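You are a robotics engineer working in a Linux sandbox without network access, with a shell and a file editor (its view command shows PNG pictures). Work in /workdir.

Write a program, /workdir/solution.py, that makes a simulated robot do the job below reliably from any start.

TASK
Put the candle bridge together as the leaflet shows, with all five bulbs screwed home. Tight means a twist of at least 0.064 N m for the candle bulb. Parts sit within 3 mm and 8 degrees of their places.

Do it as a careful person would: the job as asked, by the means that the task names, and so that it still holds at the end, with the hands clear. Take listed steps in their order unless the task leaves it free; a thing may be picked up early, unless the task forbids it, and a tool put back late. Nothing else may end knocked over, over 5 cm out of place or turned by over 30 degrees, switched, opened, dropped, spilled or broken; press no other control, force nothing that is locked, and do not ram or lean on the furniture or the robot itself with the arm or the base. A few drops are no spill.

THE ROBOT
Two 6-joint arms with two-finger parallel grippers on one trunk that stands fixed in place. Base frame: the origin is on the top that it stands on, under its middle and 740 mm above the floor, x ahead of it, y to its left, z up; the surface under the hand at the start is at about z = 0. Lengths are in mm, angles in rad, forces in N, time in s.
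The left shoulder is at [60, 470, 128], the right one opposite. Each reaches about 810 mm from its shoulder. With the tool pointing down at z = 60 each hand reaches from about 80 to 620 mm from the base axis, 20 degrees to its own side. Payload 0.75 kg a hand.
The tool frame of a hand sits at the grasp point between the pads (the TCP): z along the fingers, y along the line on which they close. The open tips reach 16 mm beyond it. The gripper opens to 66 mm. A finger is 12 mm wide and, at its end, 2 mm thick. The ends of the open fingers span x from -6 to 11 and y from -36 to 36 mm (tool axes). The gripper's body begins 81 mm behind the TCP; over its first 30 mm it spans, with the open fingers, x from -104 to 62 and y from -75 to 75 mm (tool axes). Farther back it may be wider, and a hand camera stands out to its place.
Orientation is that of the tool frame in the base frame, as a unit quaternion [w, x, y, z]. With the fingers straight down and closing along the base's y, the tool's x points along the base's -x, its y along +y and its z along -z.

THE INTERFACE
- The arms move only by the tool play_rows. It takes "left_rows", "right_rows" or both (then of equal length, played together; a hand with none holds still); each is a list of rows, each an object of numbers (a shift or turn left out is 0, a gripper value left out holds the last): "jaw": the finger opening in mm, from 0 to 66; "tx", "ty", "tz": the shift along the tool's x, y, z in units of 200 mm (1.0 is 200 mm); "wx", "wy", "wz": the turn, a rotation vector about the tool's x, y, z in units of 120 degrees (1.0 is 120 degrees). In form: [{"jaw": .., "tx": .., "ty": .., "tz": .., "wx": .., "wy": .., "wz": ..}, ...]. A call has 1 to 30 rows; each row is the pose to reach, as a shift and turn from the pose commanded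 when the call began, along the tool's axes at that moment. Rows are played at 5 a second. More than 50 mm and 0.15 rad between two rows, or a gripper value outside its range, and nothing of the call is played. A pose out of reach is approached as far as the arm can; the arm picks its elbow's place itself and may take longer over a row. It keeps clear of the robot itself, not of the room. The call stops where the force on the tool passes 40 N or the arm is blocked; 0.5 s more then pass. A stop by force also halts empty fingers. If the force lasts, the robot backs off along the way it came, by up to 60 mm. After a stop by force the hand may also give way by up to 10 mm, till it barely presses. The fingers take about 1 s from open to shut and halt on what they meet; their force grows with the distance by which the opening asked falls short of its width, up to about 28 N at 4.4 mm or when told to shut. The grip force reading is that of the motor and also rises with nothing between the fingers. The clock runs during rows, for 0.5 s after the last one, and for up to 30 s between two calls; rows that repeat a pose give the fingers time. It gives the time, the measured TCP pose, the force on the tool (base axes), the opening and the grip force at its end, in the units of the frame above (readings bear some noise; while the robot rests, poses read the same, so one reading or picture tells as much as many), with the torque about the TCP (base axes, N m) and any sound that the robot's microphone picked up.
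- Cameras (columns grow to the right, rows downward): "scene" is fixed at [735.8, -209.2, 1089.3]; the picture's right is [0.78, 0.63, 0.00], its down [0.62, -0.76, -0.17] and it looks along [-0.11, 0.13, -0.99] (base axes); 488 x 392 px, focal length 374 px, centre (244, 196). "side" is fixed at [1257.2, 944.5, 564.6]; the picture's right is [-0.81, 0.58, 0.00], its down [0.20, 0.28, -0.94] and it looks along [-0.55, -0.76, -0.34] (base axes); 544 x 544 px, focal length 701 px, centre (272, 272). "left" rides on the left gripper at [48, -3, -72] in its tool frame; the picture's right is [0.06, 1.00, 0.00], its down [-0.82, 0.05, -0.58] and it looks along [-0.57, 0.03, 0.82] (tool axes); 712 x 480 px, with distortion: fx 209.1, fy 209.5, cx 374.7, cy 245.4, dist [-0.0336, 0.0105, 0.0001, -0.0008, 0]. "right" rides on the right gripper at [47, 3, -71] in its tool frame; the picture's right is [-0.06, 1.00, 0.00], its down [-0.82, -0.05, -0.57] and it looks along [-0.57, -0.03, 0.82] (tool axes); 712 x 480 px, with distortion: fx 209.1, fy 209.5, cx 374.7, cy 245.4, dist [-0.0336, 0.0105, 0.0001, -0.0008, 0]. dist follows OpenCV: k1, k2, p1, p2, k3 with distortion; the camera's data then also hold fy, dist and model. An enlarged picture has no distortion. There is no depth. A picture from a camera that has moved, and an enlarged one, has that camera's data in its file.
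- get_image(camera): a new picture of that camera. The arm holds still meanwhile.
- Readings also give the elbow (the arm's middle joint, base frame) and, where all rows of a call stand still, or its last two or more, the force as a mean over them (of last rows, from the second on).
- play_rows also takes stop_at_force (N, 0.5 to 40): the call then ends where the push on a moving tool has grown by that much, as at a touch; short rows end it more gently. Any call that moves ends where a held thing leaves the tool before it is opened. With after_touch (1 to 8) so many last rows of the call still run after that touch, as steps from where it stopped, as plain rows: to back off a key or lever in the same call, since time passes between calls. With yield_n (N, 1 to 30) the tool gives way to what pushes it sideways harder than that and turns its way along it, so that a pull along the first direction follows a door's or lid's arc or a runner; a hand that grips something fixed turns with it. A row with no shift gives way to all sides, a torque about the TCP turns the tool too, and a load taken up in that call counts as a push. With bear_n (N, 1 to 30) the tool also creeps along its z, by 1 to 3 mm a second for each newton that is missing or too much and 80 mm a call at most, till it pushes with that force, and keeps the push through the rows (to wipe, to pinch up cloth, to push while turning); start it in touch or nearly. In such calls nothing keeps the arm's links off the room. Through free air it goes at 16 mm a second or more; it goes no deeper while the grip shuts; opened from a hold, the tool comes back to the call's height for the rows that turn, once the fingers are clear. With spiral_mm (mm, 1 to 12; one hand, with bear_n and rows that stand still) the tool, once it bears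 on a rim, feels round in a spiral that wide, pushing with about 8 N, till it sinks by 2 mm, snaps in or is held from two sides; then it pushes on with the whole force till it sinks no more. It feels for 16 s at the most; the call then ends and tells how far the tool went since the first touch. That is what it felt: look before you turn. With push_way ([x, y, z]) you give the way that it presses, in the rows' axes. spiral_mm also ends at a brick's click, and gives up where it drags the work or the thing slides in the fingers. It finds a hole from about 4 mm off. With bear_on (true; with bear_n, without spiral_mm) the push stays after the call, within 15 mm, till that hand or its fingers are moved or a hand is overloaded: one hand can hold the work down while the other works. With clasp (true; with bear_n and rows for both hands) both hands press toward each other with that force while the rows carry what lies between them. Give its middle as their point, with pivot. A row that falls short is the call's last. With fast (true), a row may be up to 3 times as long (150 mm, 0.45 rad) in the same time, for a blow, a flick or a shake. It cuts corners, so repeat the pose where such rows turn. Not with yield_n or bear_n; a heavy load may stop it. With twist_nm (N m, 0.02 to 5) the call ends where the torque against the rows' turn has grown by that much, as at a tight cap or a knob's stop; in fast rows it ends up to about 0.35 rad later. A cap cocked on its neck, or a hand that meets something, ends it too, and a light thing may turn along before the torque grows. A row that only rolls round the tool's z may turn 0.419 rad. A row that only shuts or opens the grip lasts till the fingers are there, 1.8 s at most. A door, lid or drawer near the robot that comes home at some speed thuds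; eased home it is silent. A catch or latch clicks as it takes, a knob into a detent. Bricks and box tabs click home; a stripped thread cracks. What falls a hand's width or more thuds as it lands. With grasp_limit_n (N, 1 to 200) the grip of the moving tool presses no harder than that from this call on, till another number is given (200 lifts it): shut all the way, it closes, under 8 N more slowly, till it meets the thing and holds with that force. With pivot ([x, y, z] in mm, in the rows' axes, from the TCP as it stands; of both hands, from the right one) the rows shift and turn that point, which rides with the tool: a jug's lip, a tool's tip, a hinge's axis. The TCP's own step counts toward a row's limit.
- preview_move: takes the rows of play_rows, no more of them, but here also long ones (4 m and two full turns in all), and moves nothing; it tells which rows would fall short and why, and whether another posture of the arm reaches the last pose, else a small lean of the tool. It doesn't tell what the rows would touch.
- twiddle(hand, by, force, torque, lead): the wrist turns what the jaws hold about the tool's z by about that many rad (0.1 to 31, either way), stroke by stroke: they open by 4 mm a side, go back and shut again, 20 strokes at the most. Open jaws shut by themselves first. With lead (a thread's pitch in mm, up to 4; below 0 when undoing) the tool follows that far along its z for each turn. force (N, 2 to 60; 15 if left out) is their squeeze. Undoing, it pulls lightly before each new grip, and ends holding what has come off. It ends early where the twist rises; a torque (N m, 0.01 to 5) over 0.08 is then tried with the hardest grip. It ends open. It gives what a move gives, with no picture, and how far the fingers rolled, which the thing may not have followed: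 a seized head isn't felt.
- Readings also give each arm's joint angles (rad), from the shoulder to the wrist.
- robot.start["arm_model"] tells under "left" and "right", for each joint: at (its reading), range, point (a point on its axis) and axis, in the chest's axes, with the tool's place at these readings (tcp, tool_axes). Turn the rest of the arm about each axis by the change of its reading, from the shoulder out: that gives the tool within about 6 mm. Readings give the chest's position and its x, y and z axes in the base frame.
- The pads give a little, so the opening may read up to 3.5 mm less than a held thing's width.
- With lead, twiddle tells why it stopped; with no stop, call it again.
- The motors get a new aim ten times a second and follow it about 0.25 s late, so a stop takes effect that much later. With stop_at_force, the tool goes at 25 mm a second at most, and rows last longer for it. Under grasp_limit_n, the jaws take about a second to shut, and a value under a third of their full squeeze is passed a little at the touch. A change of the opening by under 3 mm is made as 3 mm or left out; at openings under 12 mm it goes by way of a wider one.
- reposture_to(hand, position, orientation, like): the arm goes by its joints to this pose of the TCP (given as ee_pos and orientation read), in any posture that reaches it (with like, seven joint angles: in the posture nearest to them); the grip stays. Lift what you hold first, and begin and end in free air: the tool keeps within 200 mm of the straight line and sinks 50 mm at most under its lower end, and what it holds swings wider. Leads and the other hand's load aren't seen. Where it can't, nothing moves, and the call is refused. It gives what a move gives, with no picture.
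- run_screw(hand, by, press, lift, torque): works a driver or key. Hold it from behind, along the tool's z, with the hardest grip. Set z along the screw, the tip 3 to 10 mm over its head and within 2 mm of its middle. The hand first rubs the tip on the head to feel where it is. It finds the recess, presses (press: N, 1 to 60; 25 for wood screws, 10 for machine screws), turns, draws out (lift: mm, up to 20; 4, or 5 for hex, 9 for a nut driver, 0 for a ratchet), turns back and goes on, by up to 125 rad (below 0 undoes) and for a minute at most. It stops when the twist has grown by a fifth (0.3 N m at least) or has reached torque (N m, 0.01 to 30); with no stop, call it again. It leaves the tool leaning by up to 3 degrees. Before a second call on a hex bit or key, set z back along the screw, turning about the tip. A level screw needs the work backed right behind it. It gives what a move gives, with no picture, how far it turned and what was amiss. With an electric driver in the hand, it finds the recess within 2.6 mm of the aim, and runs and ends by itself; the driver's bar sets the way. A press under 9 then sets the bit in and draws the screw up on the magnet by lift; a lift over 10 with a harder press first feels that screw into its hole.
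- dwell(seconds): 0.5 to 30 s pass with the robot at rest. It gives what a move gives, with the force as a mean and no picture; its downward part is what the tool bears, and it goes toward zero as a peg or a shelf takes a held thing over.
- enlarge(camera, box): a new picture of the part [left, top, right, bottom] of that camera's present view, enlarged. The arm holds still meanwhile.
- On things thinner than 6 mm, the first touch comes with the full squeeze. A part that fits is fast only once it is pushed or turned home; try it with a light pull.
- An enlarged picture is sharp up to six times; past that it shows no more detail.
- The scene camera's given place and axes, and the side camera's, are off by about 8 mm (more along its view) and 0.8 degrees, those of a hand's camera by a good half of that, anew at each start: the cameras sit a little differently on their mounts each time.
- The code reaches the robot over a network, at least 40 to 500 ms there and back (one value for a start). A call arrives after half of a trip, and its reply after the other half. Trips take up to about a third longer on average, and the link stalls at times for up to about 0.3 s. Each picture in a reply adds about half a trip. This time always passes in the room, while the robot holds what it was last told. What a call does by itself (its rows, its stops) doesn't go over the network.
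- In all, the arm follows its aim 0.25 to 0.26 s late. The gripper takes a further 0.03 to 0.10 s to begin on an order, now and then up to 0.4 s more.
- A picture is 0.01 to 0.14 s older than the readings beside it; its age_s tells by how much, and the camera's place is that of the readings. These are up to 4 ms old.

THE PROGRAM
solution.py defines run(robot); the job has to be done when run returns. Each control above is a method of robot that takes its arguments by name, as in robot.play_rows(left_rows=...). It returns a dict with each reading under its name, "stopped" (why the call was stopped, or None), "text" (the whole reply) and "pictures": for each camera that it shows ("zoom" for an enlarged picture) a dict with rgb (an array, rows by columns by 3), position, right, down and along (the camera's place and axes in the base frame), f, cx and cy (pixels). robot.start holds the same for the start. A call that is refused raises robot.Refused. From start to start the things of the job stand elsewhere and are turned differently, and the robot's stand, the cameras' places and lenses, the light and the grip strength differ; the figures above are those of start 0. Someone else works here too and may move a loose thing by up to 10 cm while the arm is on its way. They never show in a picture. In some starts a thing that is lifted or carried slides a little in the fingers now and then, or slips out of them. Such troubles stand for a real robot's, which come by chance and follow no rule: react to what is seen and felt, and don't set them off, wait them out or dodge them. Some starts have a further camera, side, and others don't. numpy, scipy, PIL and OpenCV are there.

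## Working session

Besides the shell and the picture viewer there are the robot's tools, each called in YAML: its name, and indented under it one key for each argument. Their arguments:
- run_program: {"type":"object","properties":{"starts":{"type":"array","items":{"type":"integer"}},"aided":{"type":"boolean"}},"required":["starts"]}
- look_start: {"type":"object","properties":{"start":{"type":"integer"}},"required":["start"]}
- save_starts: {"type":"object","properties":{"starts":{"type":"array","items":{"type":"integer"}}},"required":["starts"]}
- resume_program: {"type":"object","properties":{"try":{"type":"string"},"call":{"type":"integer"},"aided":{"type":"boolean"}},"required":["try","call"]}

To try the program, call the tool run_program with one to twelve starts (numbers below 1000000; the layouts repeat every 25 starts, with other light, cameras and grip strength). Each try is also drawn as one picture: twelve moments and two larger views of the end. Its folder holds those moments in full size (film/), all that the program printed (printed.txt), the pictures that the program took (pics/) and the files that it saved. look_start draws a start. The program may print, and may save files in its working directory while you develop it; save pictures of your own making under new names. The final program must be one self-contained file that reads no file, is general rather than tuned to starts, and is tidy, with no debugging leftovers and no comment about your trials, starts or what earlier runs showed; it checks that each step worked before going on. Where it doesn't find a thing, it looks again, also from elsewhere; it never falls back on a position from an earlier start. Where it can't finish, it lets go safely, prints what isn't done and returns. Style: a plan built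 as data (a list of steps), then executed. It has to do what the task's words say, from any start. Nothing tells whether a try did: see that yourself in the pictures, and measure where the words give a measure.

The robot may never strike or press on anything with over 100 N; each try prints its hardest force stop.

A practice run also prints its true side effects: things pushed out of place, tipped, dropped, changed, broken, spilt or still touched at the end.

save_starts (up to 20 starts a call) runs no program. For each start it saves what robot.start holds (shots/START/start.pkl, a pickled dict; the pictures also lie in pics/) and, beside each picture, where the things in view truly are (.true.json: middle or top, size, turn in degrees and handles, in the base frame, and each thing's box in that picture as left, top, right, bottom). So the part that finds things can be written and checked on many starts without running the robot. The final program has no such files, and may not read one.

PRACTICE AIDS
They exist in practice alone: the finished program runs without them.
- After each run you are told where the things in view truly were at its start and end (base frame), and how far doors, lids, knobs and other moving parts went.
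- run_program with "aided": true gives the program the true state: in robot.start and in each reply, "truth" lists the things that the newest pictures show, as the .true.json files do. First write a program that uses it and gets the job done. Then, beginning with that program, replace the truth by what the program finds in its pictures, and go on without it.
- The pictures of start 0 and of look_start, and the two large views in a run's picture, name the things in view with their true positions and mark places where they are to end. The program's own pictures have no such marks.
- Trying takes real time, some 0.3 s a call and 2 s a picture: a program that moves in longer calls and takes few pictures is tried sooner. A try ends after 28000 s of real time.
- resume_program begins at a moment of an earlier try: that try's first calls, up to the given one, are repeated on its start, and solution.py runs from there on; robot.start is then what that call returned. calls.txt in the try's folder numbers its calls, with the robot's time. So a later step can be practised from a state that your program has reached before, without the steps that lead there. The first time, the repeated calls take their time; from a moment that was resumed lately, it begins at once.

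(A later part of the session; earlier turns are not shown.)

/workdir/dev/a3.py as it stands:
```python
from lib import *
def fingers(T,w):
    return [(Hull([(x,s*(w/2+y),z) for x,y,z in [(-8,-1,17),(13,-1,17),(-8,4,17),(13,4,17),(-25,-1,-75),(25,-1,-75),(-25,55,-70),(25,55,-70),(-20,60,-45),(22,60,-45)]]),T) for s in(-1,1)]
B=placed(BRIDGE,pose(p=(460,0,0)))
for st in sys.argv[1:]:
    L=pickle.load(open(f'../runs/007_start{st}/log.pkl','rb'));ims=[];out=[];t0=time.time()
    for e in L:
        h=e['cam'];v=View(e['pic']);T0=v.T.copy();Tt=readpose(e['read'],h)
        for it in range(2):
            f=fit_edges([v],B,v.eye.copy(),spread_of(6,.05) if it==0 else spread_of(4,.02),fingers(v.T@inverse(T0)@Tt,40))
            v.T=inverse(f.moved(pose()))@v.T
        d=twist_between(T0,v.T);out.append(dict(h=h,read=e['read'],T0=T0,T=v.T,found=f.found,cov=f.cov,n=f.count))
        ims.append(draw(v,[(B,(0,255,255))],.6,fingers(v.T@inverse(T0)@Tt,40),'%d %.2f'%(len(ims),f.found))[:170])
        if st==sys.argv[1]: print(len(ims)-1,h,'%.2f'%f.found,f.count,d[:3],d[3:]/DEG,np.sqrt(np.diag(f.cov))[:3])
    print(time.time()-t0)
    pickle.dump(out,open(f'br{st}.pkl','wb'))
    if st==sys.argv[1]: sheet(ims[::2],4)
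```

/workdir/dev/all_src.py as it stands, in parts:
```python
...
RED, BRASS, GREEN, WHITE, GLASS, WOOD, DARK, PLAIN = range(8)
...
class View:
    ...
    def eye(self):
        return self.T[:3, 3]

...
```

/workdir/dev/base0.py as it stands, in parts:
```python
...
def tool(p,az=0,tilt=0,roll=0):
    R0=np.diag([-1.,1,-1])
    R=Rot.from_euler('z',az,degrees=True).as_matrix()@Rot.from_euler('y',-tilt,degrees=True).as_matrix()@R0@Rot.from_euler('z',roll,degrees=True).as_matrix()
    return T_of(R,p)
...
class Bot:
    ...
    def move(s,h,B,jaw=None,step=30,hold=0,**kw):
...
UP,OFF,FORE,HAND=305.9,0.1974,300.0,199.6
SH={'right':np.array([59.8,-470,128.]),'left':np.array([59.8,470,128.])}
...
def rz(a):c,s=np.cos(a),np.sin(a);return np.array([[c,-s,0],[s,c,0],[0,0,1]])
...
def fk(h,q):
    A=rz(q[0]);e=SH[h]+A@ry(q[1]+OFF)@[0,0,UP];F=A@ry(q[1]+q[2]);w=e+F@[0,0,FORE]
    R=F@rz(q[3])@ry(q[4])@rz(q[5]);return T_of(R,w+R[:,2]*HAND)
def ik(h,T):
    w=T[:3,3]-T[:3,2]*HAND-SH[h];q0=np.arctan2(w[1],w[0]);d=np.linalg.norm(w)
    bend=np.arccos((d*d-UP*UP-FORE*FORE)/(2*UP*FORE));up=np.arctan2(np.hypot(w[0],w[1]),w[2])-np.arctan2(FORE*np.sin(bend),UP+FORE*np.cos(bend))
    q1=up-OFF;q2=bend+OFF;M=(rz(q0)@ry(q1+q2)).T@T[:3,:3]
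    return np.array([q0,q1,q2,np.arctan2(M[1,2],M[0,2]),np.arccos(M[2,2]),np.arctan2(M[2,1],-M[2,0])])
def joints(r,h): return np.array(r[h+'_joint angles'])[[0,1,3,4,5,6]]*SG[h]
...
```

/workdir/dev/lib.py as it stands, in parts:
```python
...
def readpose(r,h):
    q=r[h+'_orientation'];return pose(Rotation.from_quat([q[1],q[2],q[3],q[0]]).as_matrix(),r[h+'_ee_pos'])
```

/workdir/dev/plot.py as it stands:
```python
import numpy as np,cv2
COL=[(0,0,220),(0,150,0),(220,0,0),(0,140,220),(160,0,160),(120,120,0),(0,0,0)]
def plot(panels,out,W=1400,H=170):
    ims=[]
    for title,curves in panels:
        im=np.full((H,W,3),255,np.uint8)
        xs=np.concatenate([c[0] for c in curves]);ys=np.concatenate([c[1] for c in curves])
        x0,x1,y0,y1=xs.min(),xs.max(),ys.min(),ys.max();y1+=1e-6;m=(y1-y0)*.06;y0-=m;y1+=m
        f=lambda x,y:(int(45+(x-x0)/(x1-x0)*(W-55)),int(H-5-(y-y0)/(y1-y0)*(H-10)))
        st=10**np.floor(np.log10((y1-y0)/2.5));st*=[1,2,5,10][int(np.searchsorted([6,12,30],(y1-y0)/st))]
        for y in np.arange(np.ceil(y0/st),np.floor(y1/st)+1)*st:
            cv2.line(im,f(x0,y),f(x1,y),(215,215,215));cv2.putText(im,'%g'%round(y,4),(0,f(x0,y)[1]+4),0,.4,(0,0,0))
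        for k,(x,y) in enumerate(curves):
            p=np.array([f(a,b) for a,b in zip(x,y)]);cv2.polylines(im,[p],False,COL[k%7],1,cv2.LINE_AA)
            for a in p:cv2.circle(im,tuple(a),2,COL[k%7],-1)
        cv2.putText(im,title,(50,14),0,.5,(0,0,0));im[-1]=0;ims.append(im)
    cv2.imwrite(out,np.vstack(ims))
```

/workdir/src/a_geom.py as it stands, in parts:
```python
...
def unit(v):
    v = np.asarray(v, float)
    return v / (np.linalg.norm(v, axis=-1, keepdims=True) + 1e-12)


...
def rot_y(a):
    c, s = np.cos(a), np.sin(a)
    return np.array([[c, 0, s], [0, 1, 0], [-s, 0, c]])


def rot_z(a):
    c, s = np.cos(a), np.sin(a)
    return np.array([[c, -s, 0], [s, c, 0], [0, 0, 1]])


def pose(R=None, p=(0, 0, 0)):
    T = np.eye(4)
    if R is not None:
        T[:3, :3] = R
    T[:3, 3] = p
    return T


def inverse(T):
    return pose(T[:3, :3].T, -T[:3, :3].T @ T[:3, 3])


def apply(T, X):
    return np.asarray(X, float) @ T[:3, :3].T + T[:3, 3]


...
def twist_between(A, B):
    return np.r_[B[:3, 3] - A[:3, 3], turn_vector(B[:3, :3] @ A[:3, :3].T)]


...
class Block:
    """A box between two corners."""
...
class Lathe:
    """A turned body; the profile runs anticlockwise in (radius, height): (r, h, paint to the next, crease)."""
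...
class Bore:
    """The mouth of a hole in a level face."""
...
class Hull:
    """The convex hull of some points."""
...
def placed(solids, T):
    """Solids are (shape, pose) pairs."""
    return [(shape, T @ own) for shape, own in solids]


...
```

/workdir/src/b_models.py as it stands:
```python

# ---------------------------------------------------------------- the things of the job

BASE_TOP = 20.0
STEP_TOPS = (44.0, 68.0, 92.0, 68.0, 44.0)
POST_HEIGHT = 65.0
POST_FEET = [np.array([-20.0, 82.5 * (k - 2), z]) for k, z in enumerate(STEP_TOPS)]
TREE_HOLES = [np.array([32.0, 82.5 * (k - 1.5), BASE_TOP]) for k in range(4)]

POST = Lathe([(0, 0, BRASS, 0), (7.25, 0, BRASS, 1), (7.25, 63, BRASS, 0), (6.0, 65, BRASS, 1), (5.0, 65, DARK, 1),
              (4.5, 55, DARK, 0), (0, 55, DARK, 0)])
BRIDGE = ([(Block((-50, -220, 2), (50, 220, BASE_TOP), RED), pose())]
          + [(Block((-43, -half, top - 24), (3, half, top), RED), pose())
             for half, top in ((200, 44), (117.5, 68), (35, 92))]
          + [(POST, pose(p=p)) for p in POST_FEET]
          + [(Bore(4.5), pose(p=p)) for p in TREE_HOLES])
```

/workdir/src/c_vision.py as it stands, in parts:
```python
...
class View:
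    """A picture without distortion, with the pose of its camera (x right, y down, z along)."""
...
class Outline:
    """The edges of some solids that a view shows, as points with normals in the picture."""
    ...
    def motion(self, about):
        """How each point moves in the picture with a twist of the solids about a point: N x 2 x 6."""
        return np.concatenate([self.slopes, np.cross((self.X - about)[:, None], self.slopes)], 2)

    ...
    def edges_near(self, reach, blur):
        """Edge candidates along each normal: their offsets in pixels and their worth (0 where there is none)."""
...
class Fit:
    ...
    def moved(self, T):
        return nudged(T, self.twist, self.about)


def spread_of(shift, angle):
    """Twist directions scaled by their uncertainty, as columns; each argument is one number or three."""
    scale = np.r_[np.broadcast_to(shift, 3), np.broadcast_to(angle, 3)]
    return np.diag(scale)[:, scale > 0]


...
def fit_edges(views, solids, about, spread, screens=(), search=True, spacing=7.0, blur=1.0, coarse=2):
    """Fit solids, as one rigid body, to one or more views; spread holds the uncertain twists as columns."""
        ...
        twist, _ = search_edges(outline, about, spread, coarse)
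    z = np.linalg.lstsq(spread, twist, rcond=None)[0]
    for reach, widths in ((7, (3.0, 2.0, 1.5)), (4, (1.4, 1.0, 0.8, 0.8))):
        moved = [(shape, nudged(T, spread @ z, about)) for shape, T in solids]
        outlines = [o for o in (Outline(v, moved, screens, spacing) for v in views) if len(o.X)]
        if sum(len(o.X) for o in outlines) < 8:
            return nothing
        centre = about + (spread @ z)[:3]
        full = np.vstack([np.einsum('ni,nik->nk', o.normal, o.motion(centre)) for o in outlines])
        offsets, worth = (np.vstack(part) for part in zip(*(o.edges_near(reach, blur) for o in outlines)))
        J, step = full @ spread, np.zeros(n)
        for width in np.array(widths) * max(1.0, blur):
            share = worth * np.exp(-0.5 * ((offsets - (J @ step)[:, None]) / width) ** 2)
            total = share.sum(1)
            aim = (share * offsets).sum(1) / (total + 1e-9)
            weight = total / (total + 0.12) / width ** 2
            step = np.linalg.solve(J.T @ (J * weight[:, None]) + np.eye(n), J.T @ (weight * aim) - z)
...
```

View /workdir/m.png

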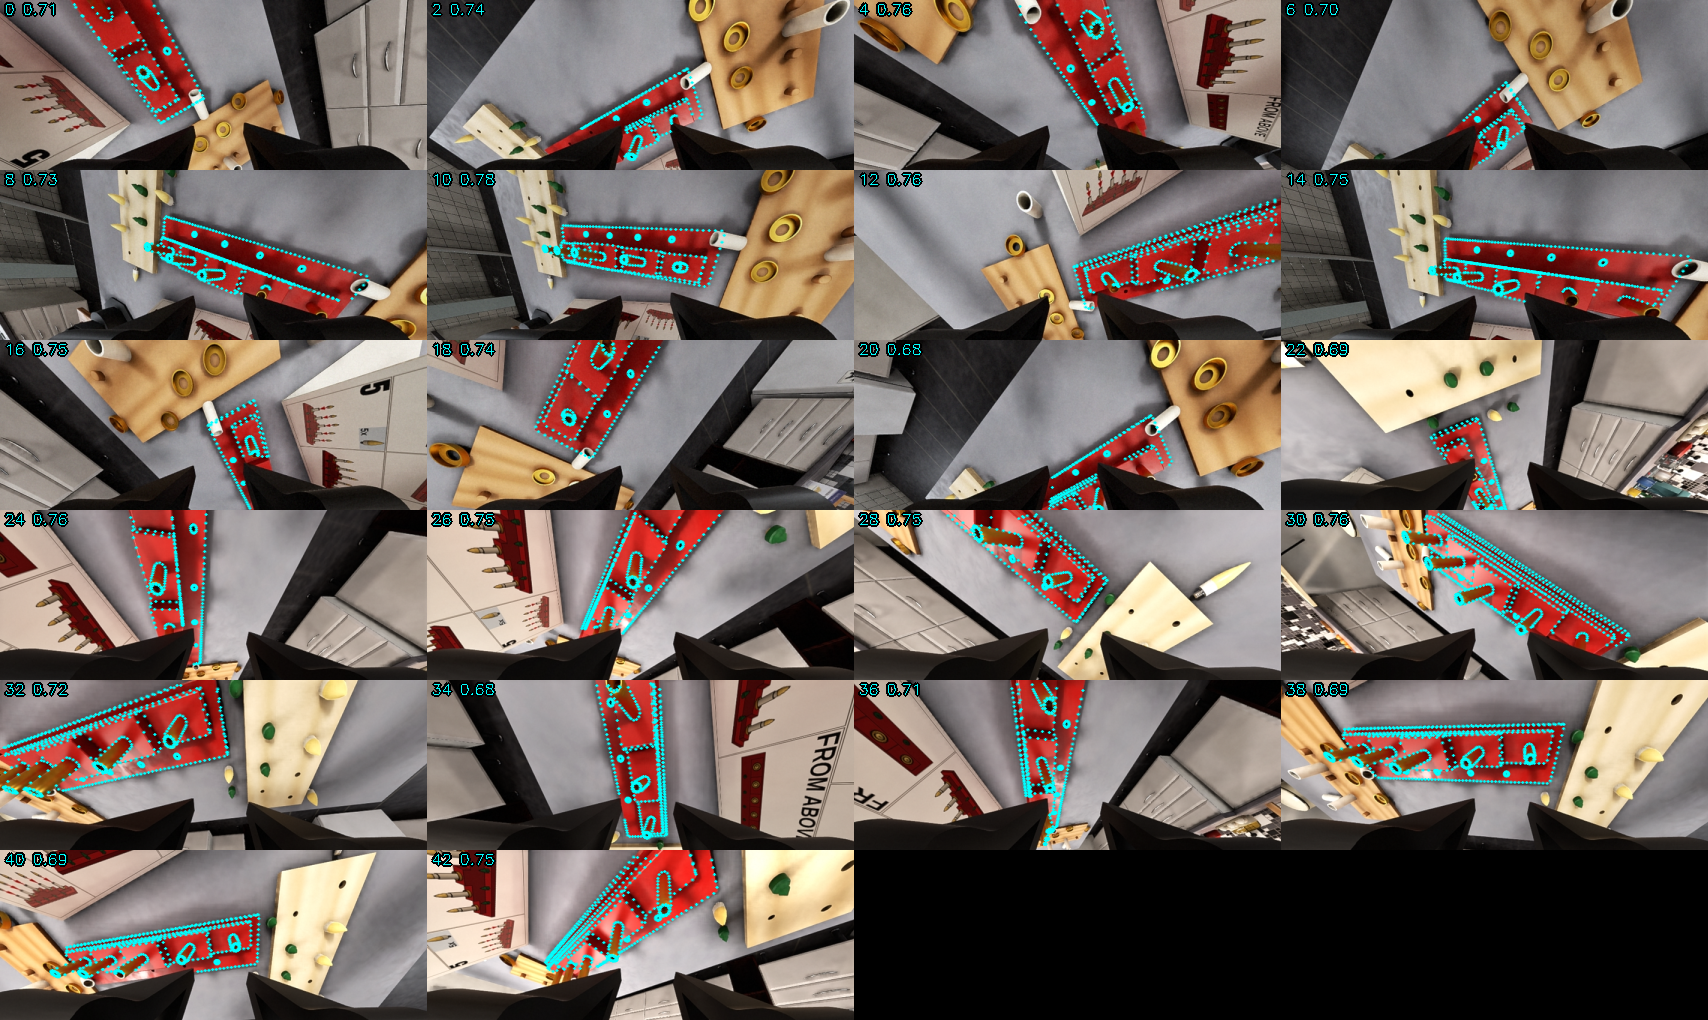

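```bash
cd /workdir; cat > dev/dimfit.py <<'E'
from lib import *
from scipy.spatial import cKDTree
def dimfit(items,build,p0,iters=3,spacing=5,prior=1.0,eps=.15,verbose=True,blur=1.0):
    """items: dicts view(s), T (object pose), screens, spread. build(p)->solids"""
    names=list(p0);p=np.array([p0[k] for k in names],float)
    for it in range(iters):
        base=build(dict(zip(names,p)));pert=[build(dict(zip(names,p+eps*np.eye(len(p))[k]))) for k in range(len(p))]
        H=np.eye(len(p))/prior**2;g=np.zeros(len(p));rs=[]
        for e in items:
            vs=e['views'];about=e.get('about',e['T'][:3,3]).copy()
            f=fit_edges(vs,placed(base,e['T']),about,e['spread'],e['screens'],search=False,spacing=spacing,blur=blur);e['T']=f.moved(e['T']);e['found']=f.found
            A=[];W=[];r=[]
            for v in vs:
                o=Outline(v,placed(base,e['T']),e['screens'],spacing)
                if len(o.X)<8: continue
                off,worth=o.edges_near(4,blur);sh=worth*np.exp(-.5*(off/(1.0*blur))**2);tot=sh.sum(1);aim=(sh*off).sum(1)/(tot+1e-9);w=tot/(tot+.12)
                Jp=np.einsum('ni,nik->nk',o.normal,o.motion(about))@e['spread'];Jd=np.zeros((len(w),len(p)))
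                for k,m in enumerate(pert):
                    o2=Outline(v,placed(m,e['T']),(),spacing);key=lambda o:np.c_[o.X,o.normal*3,o.owner*100]
                    d,i=cKDTree(key(o2)).query(key(o));dd=np.einsum('ni,ni->n',o2.uv[i]-o.uv,unit(o.normal+o2.normal[i]))/eps
                    lim=2.2*np.linalg.norm(o.slopes,axis=(1,2));bad=np.abs(dd)>lim;Jd[:,k]=np.where(bad,0,dd);w=w*~bad
                A.append(np.c_[Jd,Jp]);W.append(w);r.append(aim)
            if not A: continue
            A=np.vstack(A);W=np.concatenate(W);r=np.concatenate(r);M=A.T@(A*W[:,None]);b=A.T@(W*r);n=len(p);M[n:,n:]+=np.eye(len(M)-n)
            K=M[:n,n:]@np.linalg.inv(M[n:,n:]);H+=M[:n,:n]-K@M[n:,:n];g+=b[:n]-K@b[n:];rs.append(np.sqrt((W*r*r).sum()/W.sum()))
        p=p+1.3*np.linalg.solve(H,g)
        if verbose: print(it,'rms %.3f found %.3f'%(np.mean(rs),np.mean([e['found'] for e in items])),{k:round(float(x),2) for k,x in zip(names,p)},flush=True)
    print('sd',dict(zip(names,np.sqrt(np.diag(np.linalg.inv(H))).round(2).tolist())))
    return dict(zip(names,p))
E
cat > dev/a4.py <<'E'
from dimfit import *
def fingers(T,w):
    return [(Hull([(x,s*(w/2+y),z) for x,y,z in [(-8,-1,17),(13,-1,17),(-8,4,17),(13,4,17),(-25,-1,-75),(25,-1,-75),(-25,55,-70),(25,55,-70),(-20,60,-45),(22,60,-45)]]),T) for s in(-1,1)]
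def build(p):
    P=Lathe([(0,0,BRASS,0),(p['r'],0,BRASS,1),(p['r'],p['H']-2,BRASS,0),(p['rt'],p['H'],BRASS,1),(p['ri'],p['H'],DARK,1),(4.5,55,DARK,0),(0,55,DARK,0)])
    z=[p['h0'],p['z1'],p['z2'],p['z3']]
    return [(Block((-p['w'],-220,p['zb']),(p['w'],220,z[0]),RED),pose())]+[(Block((p['xb'],-l,z[k]),(p['xf'],l,z[k+1]),RED),pose()) for k,l in enumerate((p['l1'],p['l2'],p['l3']))]+[(P,pose(p=(p['px'],p['sp']*(k-2),z[3-abs(k-2)]))) for k in range(5)]+[(Bore(p['hr']),pose(p=(p['hx'],y,z[0]))) for y in(-p['hy1'],-p['hy0'],p['hy0'],p['hy1'])]
items=[]
for st in (0,6,8):
    L=pickle.load(open(f'../runs/007_start{st}/log.pkl','rb'));O=pickle.load(open(f'br{st}.pkl','rb'))
    for e,o in zip(L,O):
        if o['n']<430: continue
        v=View(e['pic'],o['T']);v.rgb=v.rgb[:300];v.height=300;items.append(dict(views=[v],T=pose(p=(460,0,0)),screens=fingers(v.T@inverse(o['T0'])@readpose(e['read'],e['cam']),40),spread=spread_of(5,.02)))
print(len(items))
dimfit(items,build,dict(r=7.25,H=65,rt=6,ri=5,h0=20,z1=44,z2=68,z3=92,w=50,zb=2,xb=-43,xf=3,l1=200,l2=117.5,l3=35,px=-20,sp=82.5,hr=4.5,hx=32,hy0=41.25,hy1=123.75),iters=5,prior=.3)
E
cd dev; time python3 a4.py
```

```text
55
0 rms 0.676 found 0.728 {'r': 7.28, 'H': 64.48, 'rt': 5.55, 'ri': 5.06, 'h0': 19.63, 'z1': 43.29, 'z2': 67.38, 'z3': 91.29, 'w': 49.98, 'zb': 4.9, 'xb': -43.65, 'xf': 3.3, 'l1': 199.65, 'l2': 117.0, 'l3': 34.61, 'px': -20.44, 'sp': 82.5, 'hr': 3.58, 'hx': 30.7, 'hy0': 42.05, 'hy1': 125.12}
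1 rms 0.557 found 0.755 {'r': 7.3, 'H': 64.58, 'rt': 5.18, 'ri': 5.07, 'h0': 19.74, 'z1': 43.11, 'z2': 67.16, 'z3': 91.1, 'w': 49.95, 'zb': 5.39, 'xb': -43.76, 'xf': 3.39, 'l1': 199.63, 'l2': 117.02, 'l3': 34.54, 'px': -20.37, 'sp': 82.52, 'hr': 3.83, 'hx': 30.91, 'hy0': 41.98, 'hy1': 124.91}
2 rms 0.542 found 0.758 {'r': 7.3, 'H': 64.63, 'rt': 5.19, 'ri': 5.12, 'h0': 19.74, 'z1': 43.06, 'z2': 67.11, 'z3': 91.08, 'w': 49.93, 'zb': 5.47, 'xb': -43.77, 'xf': 3.43, 'l1': 199.64, 'l2': 117.05, 'l3': 34.54, 'px': -20.27, 'sp': 82.54, 'hr': 3.78, 'hx': 30.87, 'hy0': 42.0, 'hy1': 124.95}
3 rms 0.543 found 0.759 {'r': 7.3, 'H': 64.65, 'rt': 5.17, 'ri': 5.15, 'h0': 19.73, 'z1': 43.05, 'z2': 67.09, 'z3': 91.06, 'w': 49.93, 'zb': 5.48, 'xb': -43.78, 'xf': 3.44, 'l1': 199.66, 'l2': 117.05, 'l3': 34.55, 'px': -20.24, 'sp': 82.54, 'hr': 3.79, 'hx': 30.87, 'hy0': 42.0, 'hy1': 124.95}
4 rms 0.544 found 0.759 {'r': 7.3, 'H': 64.66, 'rt': 5.14, 'ri': 5.17, 'h0': 19.72, 'z1': 43.05, 'z2': 67.1, 'z3': 91.07, 'w': 49.93, 'zb': 5.47, 'xb': -43.79, 'xf': 3.43, 'l1': 199.64, 'l2': 117.04, 'l3': 34.54, 'px': -20.26, 'sp': 82.53, 'hr': 3.79, 'hx': 30.86, 'hy0': 42.0, 'hy1': 124.95}
sd {'r': 0.01, 'H': 0.05, 'rt': 0.02, 'ri': 0.02, 'h0': 0.14, 'z1': 0.14, 'z2': 0.14, 'z3': 0.14, 'w': 0.02, 'zb': 0.19, 'xb': 0.02, 'xf': 0.03, 'l1': 0.07, 'l2': 0.05, 'l3': 0.04, 'px': 0.04, 'sp': 0.03, 'hr': 0.03, 'hx': 0.04, 'hy0': 0.06, 'hy1': 0.06}
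real	0m55.785s
user	0m55.322s
sys	0m0.444s
```

```bash
cd /workdir; python3 - <<'E'
s=open('src/b_models.py').read()
i=s.index('BASE_TOP');
s=s[:i]+'''BASE_TOP = 20.7
STEP_TOPS = (44.5, 68.5, 92.5, 68.5, 44.5)
POST_HEIGHT = 64.3
POST_FEET = [np.array([-20.2, 82.5 * (k - 2), z]) for k, z in enumerate(STEP_TOPS)]
TREE_HOLES = [np.array([30.9, y, BASE_TOP]) for y in (-125.0, -41.8, 41.8, 125.0)]

POST = Lathe([(0, 0, BRASS, 0), (7.3, 0, BRASS, 1), (7.3, 62.3, BRASS, 0), (5.6, POST_HEIGHT, BRASS, 0),
              (5.1, POST_HEIGHT, DARK, 1), (4.5, 55, DARK, 0), (0, 55, DARK, 0)])
BRIDGE = ([(Block((-50, -220, 6.4), (50, 220, BASE_TOP), RED), pose())]
          + [(Block((-43.7, -half, low), (3.4, half, top), RED), pose())
             for half, low, top in ((199.6, BASE_TOP, 44.1), (117.1, 44.1, 68.1), (34.6, 68.1, 92.1))]
          + [(POST, pose(p=p)) for p in POST_FEET]
          + [(Bore(3.9), pose(p=p)) for p in TREE_HOLES])

'''
open('src/b_models.py','w').write(s)
E
cd dev; python3 a3.py 6 0 8 | tail -3
cat > a5.py <<'E'
from lib import *
import base0 as b0
def chain(h,q):
    A=rot_z(q[0]);S=b0.SH[h];e=S+A@rot_y(q[1]+b0.OFF)@[0,0,b0.UP];F=A@rot_y(q[1]+q[2]);w=e+F@[0,0,300];G=F@rot_z(q[3]);R=G@rot_y(q[4])@rot_z(q[5])
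    pts=[S,S,e,w,w,w];ax=[UP,A[:,1],A[:,1],F[:,2],G[:,1],R[:,2]];T=pose(R,w+R[:,2]*199.6)
    masses=[(0.8,S+(e-S)*.7,1),(0.3+.4,e+(w-e)*.5,2),(0.1,w+R[:,2]*40,4),(0.65,apply(T,[-22,0,-105]),5)]
    tau=np.array([sum(np.cross(c-pts[j],[0,0,-9.81e-3*m])@ax[j] for m,c,k in masses if k>=j) for j in range(6)])
    return pts,ax,T,tau
def feats(o,prev,which):
    h=o['h'];Tt=readpose(o['read'],h);q=b0.joints(o['read'],h);pts,ax,T,tau=chain(h,q);c=o['T0'][:3,3]
    J=np.array([np.r_[np.cross(a,c-p),a] for p,a in zip(pts,ax)]).T
    Rc=o['T0'][:3,:3];F=[J*.02,np.vstack([Rc,np.zeros((3,3))])*5,np.vstack([np.zeros((3,3)),Rc])*.01]
    if 'b' in which:F+=[np.vstack([np.eye(3),np.zeros((3,3))])*3]
    if 'c' in which:F+=[J*tau*np.array([0,.005,.005,.02,.02,.05])]
    if 's' in which:F+=[J*np.tanh(tau/.02)*.005]
    if 'd' in which:F+=[J*np.sign(q-prev)*.005]
    if 'g' in which:F+=[J*np.sin(q)*.01,J*np.cos(q)*.01]
    return np.hstack(F),q,J,tau
for st in (6,0,8):
  O=pickle.load(open(f'br{st}.pkl','rb'))
  for h in('right','left'):
    for which in ('','b','c','s','d','g','cs','cd','csd','bcsd'):
        A=[];y=[];W=[];prev=np.zeros(6);Js=[];taus=[]
        for o in O:
            if o['h']!=h: continue
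            F,prev,J,tau=feats(o,prev,which);A.append(F);y.append(twist_between(o['T0'],o['T']));Js.append(J);taus.append(tau)
            S=np.diag([1,1,1,-1,-1,-1]);W.append(np.linalg.inv(o['cov']*2+np.diag([.3]*3+[.001]*3)**2))
        A,y,W=map(np.array,(A,y,W));H=np.einsum('nik,nij,njl->nkl',A,W,A);g=np.einsum('nik,nij,nj->nk',A,W,y);I=np.eye(A.shape[2])
        x=np.linalg.solve(H.sum(0)+I,g.sum(0));r=np.array([y[k]-A[k]@np.linalg.solve(H.sum(0)-H[k]+I,g.sum(0)-g[k]) for k in range(len(y))])
        print(st,h,which.ljust(5),'loo rms',np.sqrt((r**2).mean(0))*[1,1,1,57,57,57], (x[:6]*20).round(0),(x[6:9]*5).round(1),(x[9:12]*10).round(0),x[12:].round(1) if which in('c','cs','d') else '')
E
python3 a5.py | head -42
```

```text
5.636000156402588
5.366014719009399
5.363308906555176
6 right       loo rms [1.21 0.78 1.29 0.17 0.24 0.11] [-18.  17. -27.  24.  52.   9.] [ 0.3  1.4 -3.8] [ 2. -1.  3.] 
6 right b     loo rms [0.54 0.44 0.56 0.08 0.1  0.06] [-3. -4. -0. 22. 47. 22.] [ 0.7  0.8 -3.9] [ 2. -3.  4.] 
6 right c     loo rms [0.78 0.94 0.72 0.2  0.17 0.12] [-18.  32. -28.  25.  50.  10.] [ 0.2  1.8 -4.5] [ 2. -0.  2.] [ 0.  -0.4 -0.  -0.3  0.3  0.4]
6 right s     loo rms [1.21 0.79 1.29 0.17 0.25 0.12] [-18.  16. -25.  24.  44.   9.] [ 0.2  1.5 -3.9] [ 2. -1.  3.] 
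6 right d     loo rms [1.12 0.82 1.22 0.18 0.23 0.12] [-18.  18. -27.  24.  51.  10.] [ 0.2  1.6 -4.1] [ 2. -1.  3.] [-0.  -0.   0.2  0.1  0.1  0.1]
6 right g     loo rms [0.81 0.92 0.77 0.22 0.16 0.11] [ -6.  22. -36.  30.  43.  11.] [ 0.2  1.4 -4.1] [ 2. -0.  2.] 
6 right cs    loo rms [0.77 0.95 0.72 0.2  0.17 0.12] [-19.  31. -27.  24.  45.  10.] [ 0.2  1.9 -4.5] [ 2. -0.  2.] [ 0.  -0.4  0.1 -0.9  0.4  1.   0.   0.4 -0.3  0.4  1.  -0.3]
6 right cd    loo rms [0.79 0.96 0.71 0.2  0.18 0.13] [-19.  32. -21.  25.  49.  10.] [ 0.2  1.8 -4.5] [ 2. -0.  2.] 
6 right csd   loo rms [0.77 0.97 0.71 0.21 0.18 0.13] [-19.  30. -20.  25.  44.  10.] [ 0.2  2.  -4.6] [ 2. -0.  2.] 
6 right bcsd  loo rms [0.54 0.44 0.61 0.08 0.09 0.06] [-4.  2. -1. 22. 43. 22.] [ 0.7  0.7 -3.6] [ 1. -2.  4.] 
6 left       loo rms [0.99 0.98 1.05 0.11 0.22 0.08] [-14. -20.  27.  13. -42. -15.] [-0.6  1.4  5.7] [ 3. -1. -1.] 
6 left b     loo rms [0.66 0.35 0.5  0.07 0.16 0.07] [ -4.  -1.   2.  11. -37.  -5.] [-0.5  2.2  4.8] [ 4. -1. -2.] 
6 left c     loo rms [0.98 1.03 0.57 0.16 0.21 0.08] [-14. -33.  29.  14. -41. -14.] [-0.8  1.   6.5] [ 3. -1. -2.] [ 0.   0.3 -0.   0.7 -0.  -0.5]
6 left s     loo rms [0.92 0.98 1.07 0.14 0.21 0.07] [-14. -19.  25.  13. -42. -14.] [-0.7  1.1  6.1] [ 2. -1. -2.] 
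6 left d     loo rms [0.94 0.91 1.06 0.12 0.18 0.09] [-14. -21.  28.  14. -42. -14.] [-0.6  1.1  6.1] [ 3. -0. -2.] [ 0.1  0.1 -0.  -0.2  0.2 -0.1]
6 left g     loo rms [0.77 0.86 0.63 0.15 0.22 0.09] [-11. -24.  26.  19. -41. -13.] [-0.8  0.7  6.7] [ 4.  0. -2.] 
6 left cs    loo rms [0.98 1.02 0.58 0.17 0.21 0.08] [-14. -31.  27.  14. -43. -15.] [-0.8  1.   6.5] [ 3. -1. -2.] [ 0.   0.3 -0.   0.2 -0.1 -0.3  0.  -0.4  0.3  0.3  0.4 -0.1]
6 left cd    loo rms [0.97 0.97 0.62 0.16 0.2  0.09] [-14. -33.  29.  14. -41. -14.] [-0.7  0.9  6.7] [ 3. -0. -2.] 
6 left csd   loo rms [0.96 0.94 0.63 0.17 0.2  0.09] [-14. -30.  28.  14. -44. -14.] [-0.7  0.8  6.7] [ 3. -0. -2.] 
6 left bcsd  loo rms [0.66 0.39 0.52 0.08 0.16 0.07] [ -4.   2.   2.  11. -36.  -5.] [-0.4  2.4  4.2] [ 4. -1. -2.] 
0 right       loo rms [0.66 0.53 0.72 0.1  0.13 0.08] [ -2.  14. -11. -12.  24. -15.] [ 1.6 -0.8  0.3] [ 1.  2. -6.] 
0 right b     loo rms [0.57 0.39 0.44 0.08 0.12 0.08] [  3.   5.   4. -13.  20. -12.] [ 1.9 -1.3  0.6] [ 0.  1. -4.] 
0 right c     loo rms [0.61 0.57 0.53 0.12 0.12 0.07] [ -2.  20. -22. -12.  24. -15.] [ 1.7 -0.5 -0.2] [ 1.  2. -5.] [ 0.  -0.1  0.7 -0.3 -0.2  0. ]
0 right s     loo rms [0.65 0.54 0.72 0.1  0.13 0.08] [ -2.  13. -10. -12.  20. -15.] [ 1.6 -0.8  0.3] [ 1.  2. -6.] 
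0 right d     loo rms [0.65 0.53 0.72 0.11 0.13 0.09] [ -2.  14. -11. -12.  24. -15.] [ 1.7 -0.7  0.2] [ 1.  2. -6.] [-0.  -0.   0.   0.1 -0.  -0.1]
0 right g     loo rms [0.59 0.55 0.55 0.12 0.11 0.09] [ -1.  15. -20.  -8.  21. -16.] [ 1.7 -0.5 -0.2] [ 1.  2. -5.] 
0 right cs    loo rms [0.61 0.57 0.52 0.12 0.11 0.08] [ -2.  19. -21. -12.  21. -15.] [ 1.7 -0.5 -0.3] [ 1.  2. -5.] [ 0.  -0.1  0.7 -0.6 -0.1  0.5  0.   0.2 -0.3  0.2  0.7 -0.3]
0 right cd    loo rms [0.64 0.57 0.55 0.12 0.12 0.09] [ -2.  20. -22. -12.  24. -15.] [ 1.7 -0.5 -0.3] [ 1.  2. -5.] 
0 right csd   loo rms [0.63 0.58 0.55 0.13 0.12 0.09] [ -2.  19. -20. -12.  21. -15.] [ 1.7 -0.4 -0.3] [ 1.  2. -5.] 
0 right bcsd  loo rms [0.6  0.41 0.48 0.08 0.12 0.09] [  3.   2.  -4. -13.  18. -12.] [ 2.  -1.5  0.9] [ 0.  1. -4.] 
0 left       loo rms [0.96 0.69 0.68 0.09 0.2  0.08] [ 11.  -6.  10. -37. -10. -25.] [ 0.3 -0.1 -1.7] [-8. -5. -9.] 
0 left b     loo rms [0.81 0.5  0.65 0.09 0.18 0.07] [ 14.   2.  -4. -38.  -5. -20.] [ 0.3  0.7 -2.7] [ -7.  -5. -10.] 
0 left c     loo rms [1.   0.71 0.66 0.1  0.2  0.07] [ 11. -12.   8. -37. -10. -25.] [ 0.3 -0.2 -1.5] [-8. -5. -9.] [ 0.   0.2  0.1  0.2 -0.  -0.5]
0 left s     loo rms [0.94 0.69 0.68 0.11 0.2  0.07] [ 11.  -6.   9. -37. -14. -25.] [ 0.3 -0.2 -1.6] [-8. -6. -9.] 
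0 left d     loo rms [0.93 0.69 0.67 0.1  0.18 0.08] [ 11.  -7.  11. -37. -11. -24.] [ 0.3 -0.1 -1.4] [-7. -5. -9.] [-0.  -0.  -0.2 -0.1  0.1 -0.1]
0 left g     loo rms [0.84 0.66 0.63 0.1  0.2  0.09] [  5.  -9.   8. -29.  -7. -24.] [ 0.3  0.  -1.8] [ -7.  -5. -10.] 
0 left cs    loo rms [1.   0.7  0.66 0.11 0.2  0.07] [ 11. -11.   8. -37. -14. -25.] [ 0.3 -0.2 -1.5] [-8. -5. -9.] [ 0.   0.2  0.2  0.1 -0.1 -0.3  0.  -0.1  0.1  0.1  0.8 -0.1]
0 left cd    loo rms [0.95 0.7  0.65 0.1  0.19 0.08] [ 11. -10.  10. -37. -11. -24.] [ 0.3 -0.1 -1.6] [ -7.  -5. -10.] 
0 left csd   loo rms [0.94 0.68 0.66 0.11 0.19 0.08] [ 11.  -9.  10. -37. -15. -24.] [ 0.3 -0.  -1.6] [ -7.  -5. -10.] 
0 left bcsd  loo rms [0.79 0.52 0.66 0.1  0.17 0.08] [ 15.   6.  -4. -38.  -7. -20.] [ 0.4  1.3 -3.7] [ -6.  -5. -10.] 
8 right       loo rms [0.86 0.49 0.59 0.11 0.12 0.07] [-10.  -3.   7.  29.   1.  -8.] [-1.1 -1.  -1.3] [7. 4. 0.] 
8 right b     loo rms [0.58 0.34 0.38 0.11 0.11 0.07] [-9.  6. -5. 29.  3. -8.] [-1.3 -0.6 -1.4] [7. 4. 0.] 
```

```bash
cd /workdir/dev; cat > a6.py <<'E'
from lib import *
import base0 as b0
exec(open('a5.py').read().split('def feats')[0].split('import base0 as b0')[1])
for st in (6,0,8):
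  L=pickle.load(open(f'../runs/007_start{st}/log.pkl','rb'))
  for h in('right','left'):
    E=[e for e in L if e['cam']==h];qc=np.array([b0.ik(h,e['cmd'][h]) for e in E]);q=np.array([b0.ik(h,readpose(e['read'],h)) for e in E])
    d=np.diff(qc,axis=0);lag=(q-qc)[1:]*1000;tau=np.array([chain(h,x)[3] for x in q])[1:]
    s=''
    for j in range(6):
        up,dn=d[:,j]>.03,d[:,j]<-.03
        s+=' | %5.1f+-%.1f %5.1f+-%.1f'%(lag[up,j].mean(),lag[up,j].std(),lag[dn,j].mean(),lag[dn,j].std())
    print(st,h[0],s)
    if st==6 and h=='right':
        for a,b,c,t in zip(d,lag,q[1:],tau): print(a*1000//1,b.round(0),c,t[1:])
E
python3 a6.py
```

```text
6 r  |  -6.0+-1.8   3.4+-1.6 |  -1.6+-4.1  18.9+-5.1 |  -9.0+-4.1   3.2+-7.1 |   1.8+-5.0   5.1+-2.9 |   2.1+-4.9   6.6+-3.7 |  -8.9+-2.7   6.4+-3.0
[   93.   138.  -268.   -37.   330. -3419.] [-6. -6.  9.  8.  3.  3.] [ 0.64  0.15  1.44 -0.16  1.25 -0.88] [ 5.55  3.51 -0.02  0.27 -0.05]
[   20.   440.  -702.   135.   397. -1203.] [-7. -3.  6.  5.  3.  6.] [ 0.66  0.59  0.74 -0.03  1.65 -2.08] [ 7.46  3.18 -0.1   0.04 -0.02]
[ 210. -115.  262. -104. -484. 2361.] [ -5.  26. -11.   2.   8. -10.] [ 0.87  0.51  0.98 -0.13  1.17  0.26] [ 7.54  3.64  0.11  0.42 -0.  ]
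[-277.  -53.   54.  293.  192. -748.] [  2.  23. -13.   1.   4.   9.] [ 0.6   0.45  1.03  0.16  1.36 -0.47] [ 7.17  3.53 -0.16  0.3   0.  ]
[-138. -321.  468.   54. -320. -657.] [  6.  21. -12.  -2.   6.   9.] [ 0.47  0.13  1.5   0.21  1.04 -1.12] [ 5.5   3.58 -0.23  0.34 -0.04]
[ 118.  271. -408. -263.  452. -848.] [-7. -5. 11.  7. -3.  7.] [ 0.57  0.37  1.12 -0.04  1.49 -1.97] [ 6.54  3.28 -0.1   0.05 -0.02]
[  42. -480.  617.   30. -495. 4286.] [ -9.  11.  -4.  12.   5. -14.] [ 0.61 -0.09  1.72 -0.01  1.    2.29] [4.11 3.47 0.11 0.23 0.05]
[  128.   488.  -620.   274.   194. -5105.] [-2. -5. 11. -4. -0. 10.] [ 0.75  0.38  1.12  0.25  1.19 -2.79] [ 6.69  3.39 -0.21  0.16 -0.05]
[   1. -145.  128. -224.  127. 3402.] [ -1.  19. -10.   1.   3. -10.] [0.75 0.26 1.22 0.03 1.32 0.6 ] [6.22 3.55 0.06 0.32 0.03]
[ -136.  -244.   366.   206.  -247. -3367.] [ 1. 16. -7.  7.  3. -1.] [ 0.62  0.02  1.59  0.25  1.07 -2.76] [ 4.68  3.4  -0.2   0.16 -0.05]
[  92.  484. -671.  -58.  165. 2397.] [-6.  3. -3.  3.  8. -8.] [ 0.71  0.49  0.93  0.18  1.24 -0.37] [ 7.42  3.61 -0.15  0.41  0.  ]
[ -78. -238.  367. -182.  361. 1222.] [ 4. 12.  0.  3. -9. -8.] [0.64 0.26 1.3  0.   1.59 0.85] [ 5.98  3.33  0.1   0.09 -0.  ]
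[ 112.   19.    6.  -93. -364. 1685.] [ -7.  -1.  -8.   8.   7. -11.] [ 0.74  0.27  1.3  -0.09  1.24  2.53] [6.04 3.34 0.13 0.1  0.04]
[  100.   191.  -256.   207.  -111. -5044.] [-4. -4.  7. -2.  3.  7.] [ 0.84  0.45  1.06  0.11  1.13 -2.49] [ 7.1   3.44 -0.15  0.21 -0.05]
[ -37.  -11.  -88. -122.  434. 3936.] [ 4.  9. -2.  4.  8. -6.] [ 0.82  0.46  0.96 -0.    1.57  1.43] [6.99 3.32 0.14 0.12 0.02]
[ -258.  -135.   164.    -2.   -30. -2087.] [  3.  21. -14.   6.   8.   4.] [ 0.56  0.33  1.11 -0.    1.54 -0.65] [ 6.48  3.42 -0.08  0.21 -0.01]
[   86.  -181.   297.   185.  -439. -1979.] [-7. 16. -9.  2.  9.  9.] [ 0.63  0.15  1.41  0.18  1.1  -2.62] [ 5.47  3.43 -0.18  0.19 -0.05]
[ -10.  124. -166. -177.   12. 4023.] [ 1. -1.  3. 10.  7. -9.] [0.63 0.26 1.26 0.01 1.11 1.39] [6.22 3.57 0.13 0.34 0.07]
[  145.   230.  -342.    -1.   634. -1402.] [-6. -1.  1.  6.  4.  7.] [0.77 0.49 0.92 0.01 1.74 0.  ] [ 7.15  3.33 -0.    0.14  0.  ]
[  -59.   165.  -258.  -125.  -235. -1906.] [  3.   7. -12.   4.  16.   7.] [ 0.72  0.66  0.65 -0.12  1.52 -1.9 ] [ 7.85  3.29 -0.05  0.16 -0.04]
[   1.  -98.  206.  310. -273. 1536.] [  2.  25. -10.  -3.   3.  -4.] [ 0.72  0.58  0.85  0.18  1.23 -0.38] [ 7.85  3.61 -0.15  0.4   0.  ]
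6 l  |   0.6+-2.4   5.9+-1.3 |  -7.7+-3.9  13.0+-4.4 |  -3.0+-3.9   8.3+-7.0 |  -8.3+-3.7  -6.7+-5.4 |   0.2+-4.8   1.8+-2.3 |  -3.0+-3.1   9.1+-4.3
0 r  |  -8.6+-2.4   0.3+-3.0 |  -4.9+-5.7  15.7+-3.6 |  -3.2+-4.7   8.5+-9.9 |   8.6+-6.7  10.5+-3.2 |  -0.5+-6.6   4.0+-3.2 |  -8.9+-4.3   3.4+-5.3
0 l  |  -1.9+-2.0   5.9+-2.0 |  -8.1+-3.2  12.3+-5.6 |  -2.9+-5.3  12.2+-5.7 |  -4.9+-3.6  -4.3+-4.5 |  -1.4+-3.2   0.7+-4.3 |  -6.1+-5.7   8.1+-2.8
8 r  |  -8.3+-0.9   2.4+-1.9 |  -5.7+-3.5  14.4+-4.6 |  -4.6+-2.7   7.5+-6.6 |   5.5+-4.5   7.8+-3.7 |   0.4+-3.8   2.3+-3.6 | -11.5+-2.8   1.7+-3.5
8 l  |  -3.0+-1.8   5.7+-2.6 |  -7.1+-3.6  13.6+-4.9 |  -2.7+-5.5   8.2+-6.6 |  -5.3+-3.9  -3.0+-3.9 |   0.2+-5.1   2.9+-1.3 |  -8.0+-4.6   5.5+-3.0
```

```bash
cd /workdir; python3 - <<'E'
import pickle,numpy as np
for s in (0,4,7):
  st=pickle.load(open(f'shots/{s}/start.pkl','rb'))
  for h in('left','right'):
    m=st['arm_model'][h];P=np.array(m['point']);a=m['at'];u=P[3]-P[1];f=P[5]-P[3]
    print(h,P[1],np.linalg.norm(u).round(2),np.linalg.norm(f).round(2),np.linalg.norm(m['tcp']-P[5]).round(2),(np.arctan2(np.hypot(*u[:2]),u[2])-a[1]).round(4),(np.arctan2(np.hypot(*f[:2]),f[2])-a[1]-a[3]).round(4),st['chest position'],np.array(st[h+'_ee_pos'])-m['tcp'],st[h+'_ee_pos'],st[h+'_orientation'])
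E
sed -i 's/^UP,OFF,FORE,HAND=.*/UP,OFF,FORE,HAND=305.85,0.19596,300.0,199.7/' dev/base0.py
cat dev/base0.py > solution.py; cat >> solution.py <<'E'
def run(robot):
    b=Bot(robot);h='right';D=[]
    def rep(tag):
        r=b.last;D.append((tag,r['t'],ik(h,b.cmd[h]),joints(r,h),b.cmd[h].copy(),pose(r,h),r[h+'_force'],r[h+'_torque'],b.cmd[h].copy(),r[h+'_elbow']))
    b.move('left',tool([330,300,270]))
    T=tool([430,-120,190],40,10);q=ik(h,T)
    b.move(h,fk(h,q+[-.04,-.04,-.04,0,0,0]));b.move(h,fk(h,q+[.004,.006,.005,0,0,0]),hold=1);q=q+[0,-.004,-.001,0,0,0];b.move(h,fk(h,q));rep('arr')
    for j in (4,3):
        for d in [1]*15+[-1]*15+[3]*6+[-3]*6:
            q=q.copy();q[j]+=d/1000;b.move(h,fk(h,q));rep(f'j{j} {d}')
    for d in [2]*15+[-2]*15:
        q=q.copy();q[2]+=d/1000;q[4]-=d/1000;b.move(h,fk(h,q));rep(f'j2 {d}')
    pickle.dump(D,open('D.pkl','wb'))
E
cat > dev/a1.py <<'E'
from base0 import *
from plot import plot
import sys
D=pickle.load(open(f'../runs/{sys.argv[1]}/D.pkl','rb'))
qc=np.array([d[2] for d in D]);q=np.array([d[3] for d in D]);qp=np.array([ik('right',d[5]) for d in D]);n=np.arange(len(D))
P=np.array([d[5][:3,3] for d in D]);C=np.array([d[4][:3,3] for d in D]);F=np.array([d[6] for d in D]);A=rz(qc[0,0])
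plot([(f'j{j}: red cmd, green joint reading',[(n,1000*(a[:,j]-qc[0,j])) for a in(qc,q)]) for j in (1,2,3,4)]+[(nm+' red cmd green read',[(n,((a-a[0])@A)[:,j]) for a in(C,P)]) for j,nm in enumerate(('radial','tang','z'))]+[('force',[(n,(F@A)[:,j]) for j in range(3)])],'../m.png',H=125)
E
```

```text
left [ 60. 470.   0.] 305.87 299.95 199.65 0.196 0.0001 [-0.2, -0.0, 128.0] [ 1.00e-01 -1.00e-01  1.28e+02] [327.5, 133.6, 267.0] [-0.007, 0.003, 1.0, 0.009]
right [  60. -470.    0.] 305.85 299.98 199.65 0.1959 -0.0001 [-0.2, -0.0, 128.0] [ 0.000e+00 -1.000e-01  1.281e+02] [271.4, -96.0, 278.6] [-0.006, -0.004, 1.0, -0.01]
left [ 60. 470.   0.] 305.84 300.09 199.75 0.1959 0.0 [0.1, -0.0, 128.0] [  0.    0.2 128.2] [285.2, 44.3, 279.7] [-0.005, 0.004, 1.0, 0.009]
right [  60. -470.    0.] 305.92 299.97 199.77 0.1961 0.0001 [0.1, -0.0, 128.0] [-1.00e-01  0.00e+00  1.28e+02] [283.6, -756.4, 225.6] [-0.009, 0.004, 1.0, 0.01]
left [ 60. 470.   0.] 305.85 300.02 199.76 0.1957 0.0001 [-0.0, -0.1, 128.0] [ 1.000e-01 -1.000e-01  1.281e+02] [347.1, 62.1, 232.9] [-0.007, 0.004, 1.0, 0.01]
right [  60. -470.    0.] 305.84 299.93 199.74 0.1959 -0.0001 [-0.0, -0.1, 128.0] [  0.   0. 128.] [283.5, -213.0, 302.9] [-0.005, -0.001, 1.0, -0.008]
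```

run_program:
  starts: [0]

```text
start 0: the program ran to its end; ended at 132 s after 118 calls; force stops 0; side effects: none; picture: runs/008_start0/film.png
truly, at the start (base frame, mm): candle bridge middle [460.0, 0.0, 79.0], turned 90.0 degrees; drip cup middle [662.0, -250.0, 15.0], turned 31.0 degrees; candle sleeve middle [343.0, -444.0, 10.0], turned 150.0 degrees; drip cup middle [584.0, -248.0, 14.0], turned 147.0 degrees; candle sleeve middle [579.0, -375.0, 42.0], turned 90.0 degrees; drip cup middle [515.0, -300.0, 18.0], turned 90.0 degrees; candle sleeve middle [480.0, -230.0, 28.0], turned -3.0 degrees; drip cup middle [423.0, -284.0, 18.0], turned -152.0 degrees; candle sleeve middle [423.0, -350.0, 42.0], turned 176.0 degrees; drip cup middle [309.0, -228.0, 6.0], turned -8.0 degrees; candle sleeve middle [314.0, -366.0, 30.0], turned 178.0 degrees; wooden tree middle [582.0, 207.0, 24.0], turned 65.0 degrees; wooden tree middle [561.0, 294.0, 32.0], turned 88.0 degrees; wooden tree middle [532.0, 209.0, 9.0], turned -2.0 degrees; wooden tree middle [601.0, 244.0, 24.0], turned -101.0 degrees; candle bulb middle [642.0, 209.0, 9.0], turned 1.0 degrees
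truly, at the end (base frame, mm): candle bridge middle [460.0, 0.0, 79.0], turned 90.0 degrees; drip cup middle [662.0, -250.0, 15.0], turned 31.0 degrees; candle sleeve middle [343.0, -444.0, 10.0], turned 150.0 degrees; drip cup middle [584.0, -248.0, 14.0], turned 147.0 degrees; candle sleeve middle [579.0, -375.0, 42.0], turned 90.0 degrees; drip cup middle [515.0, -300.0, 18.0], turned 90.0 degrees; candle sleeve middle [480.0, -230.0, 28.0], turned -3.0 degrees; drip cup middle [423.0, -284.0, 18.0], turned -152.0 degrees; candle sleeve middle [423.0, -350.0, 42.0], turned 176.0 degrees; drip cup middle [309.0, -228.0, 6.0], turned -8.0 degrees; candle sleeve middle [314.0, -366.0, 30.0], turned 178.0 degrees; wooden tree middle [582.0, 207.0, 24.0], turned 65.0 degrees; wooden tree middle [561.0, 294.0, 32.0], turned 88.0 degrees; wooden tree middle [532.0, 209.0, 9.0], turned -2.0 degrees; wooden tree middle [601.0, 244.0, 24.0], turned -101.0 degrees; candle bulb middle [642.0, 209.0, 9.0], turned 1.0 degrees
```

```bash
cd /workdir/dev; python3 a1.py 008_start0
```

```text
(no output)
```

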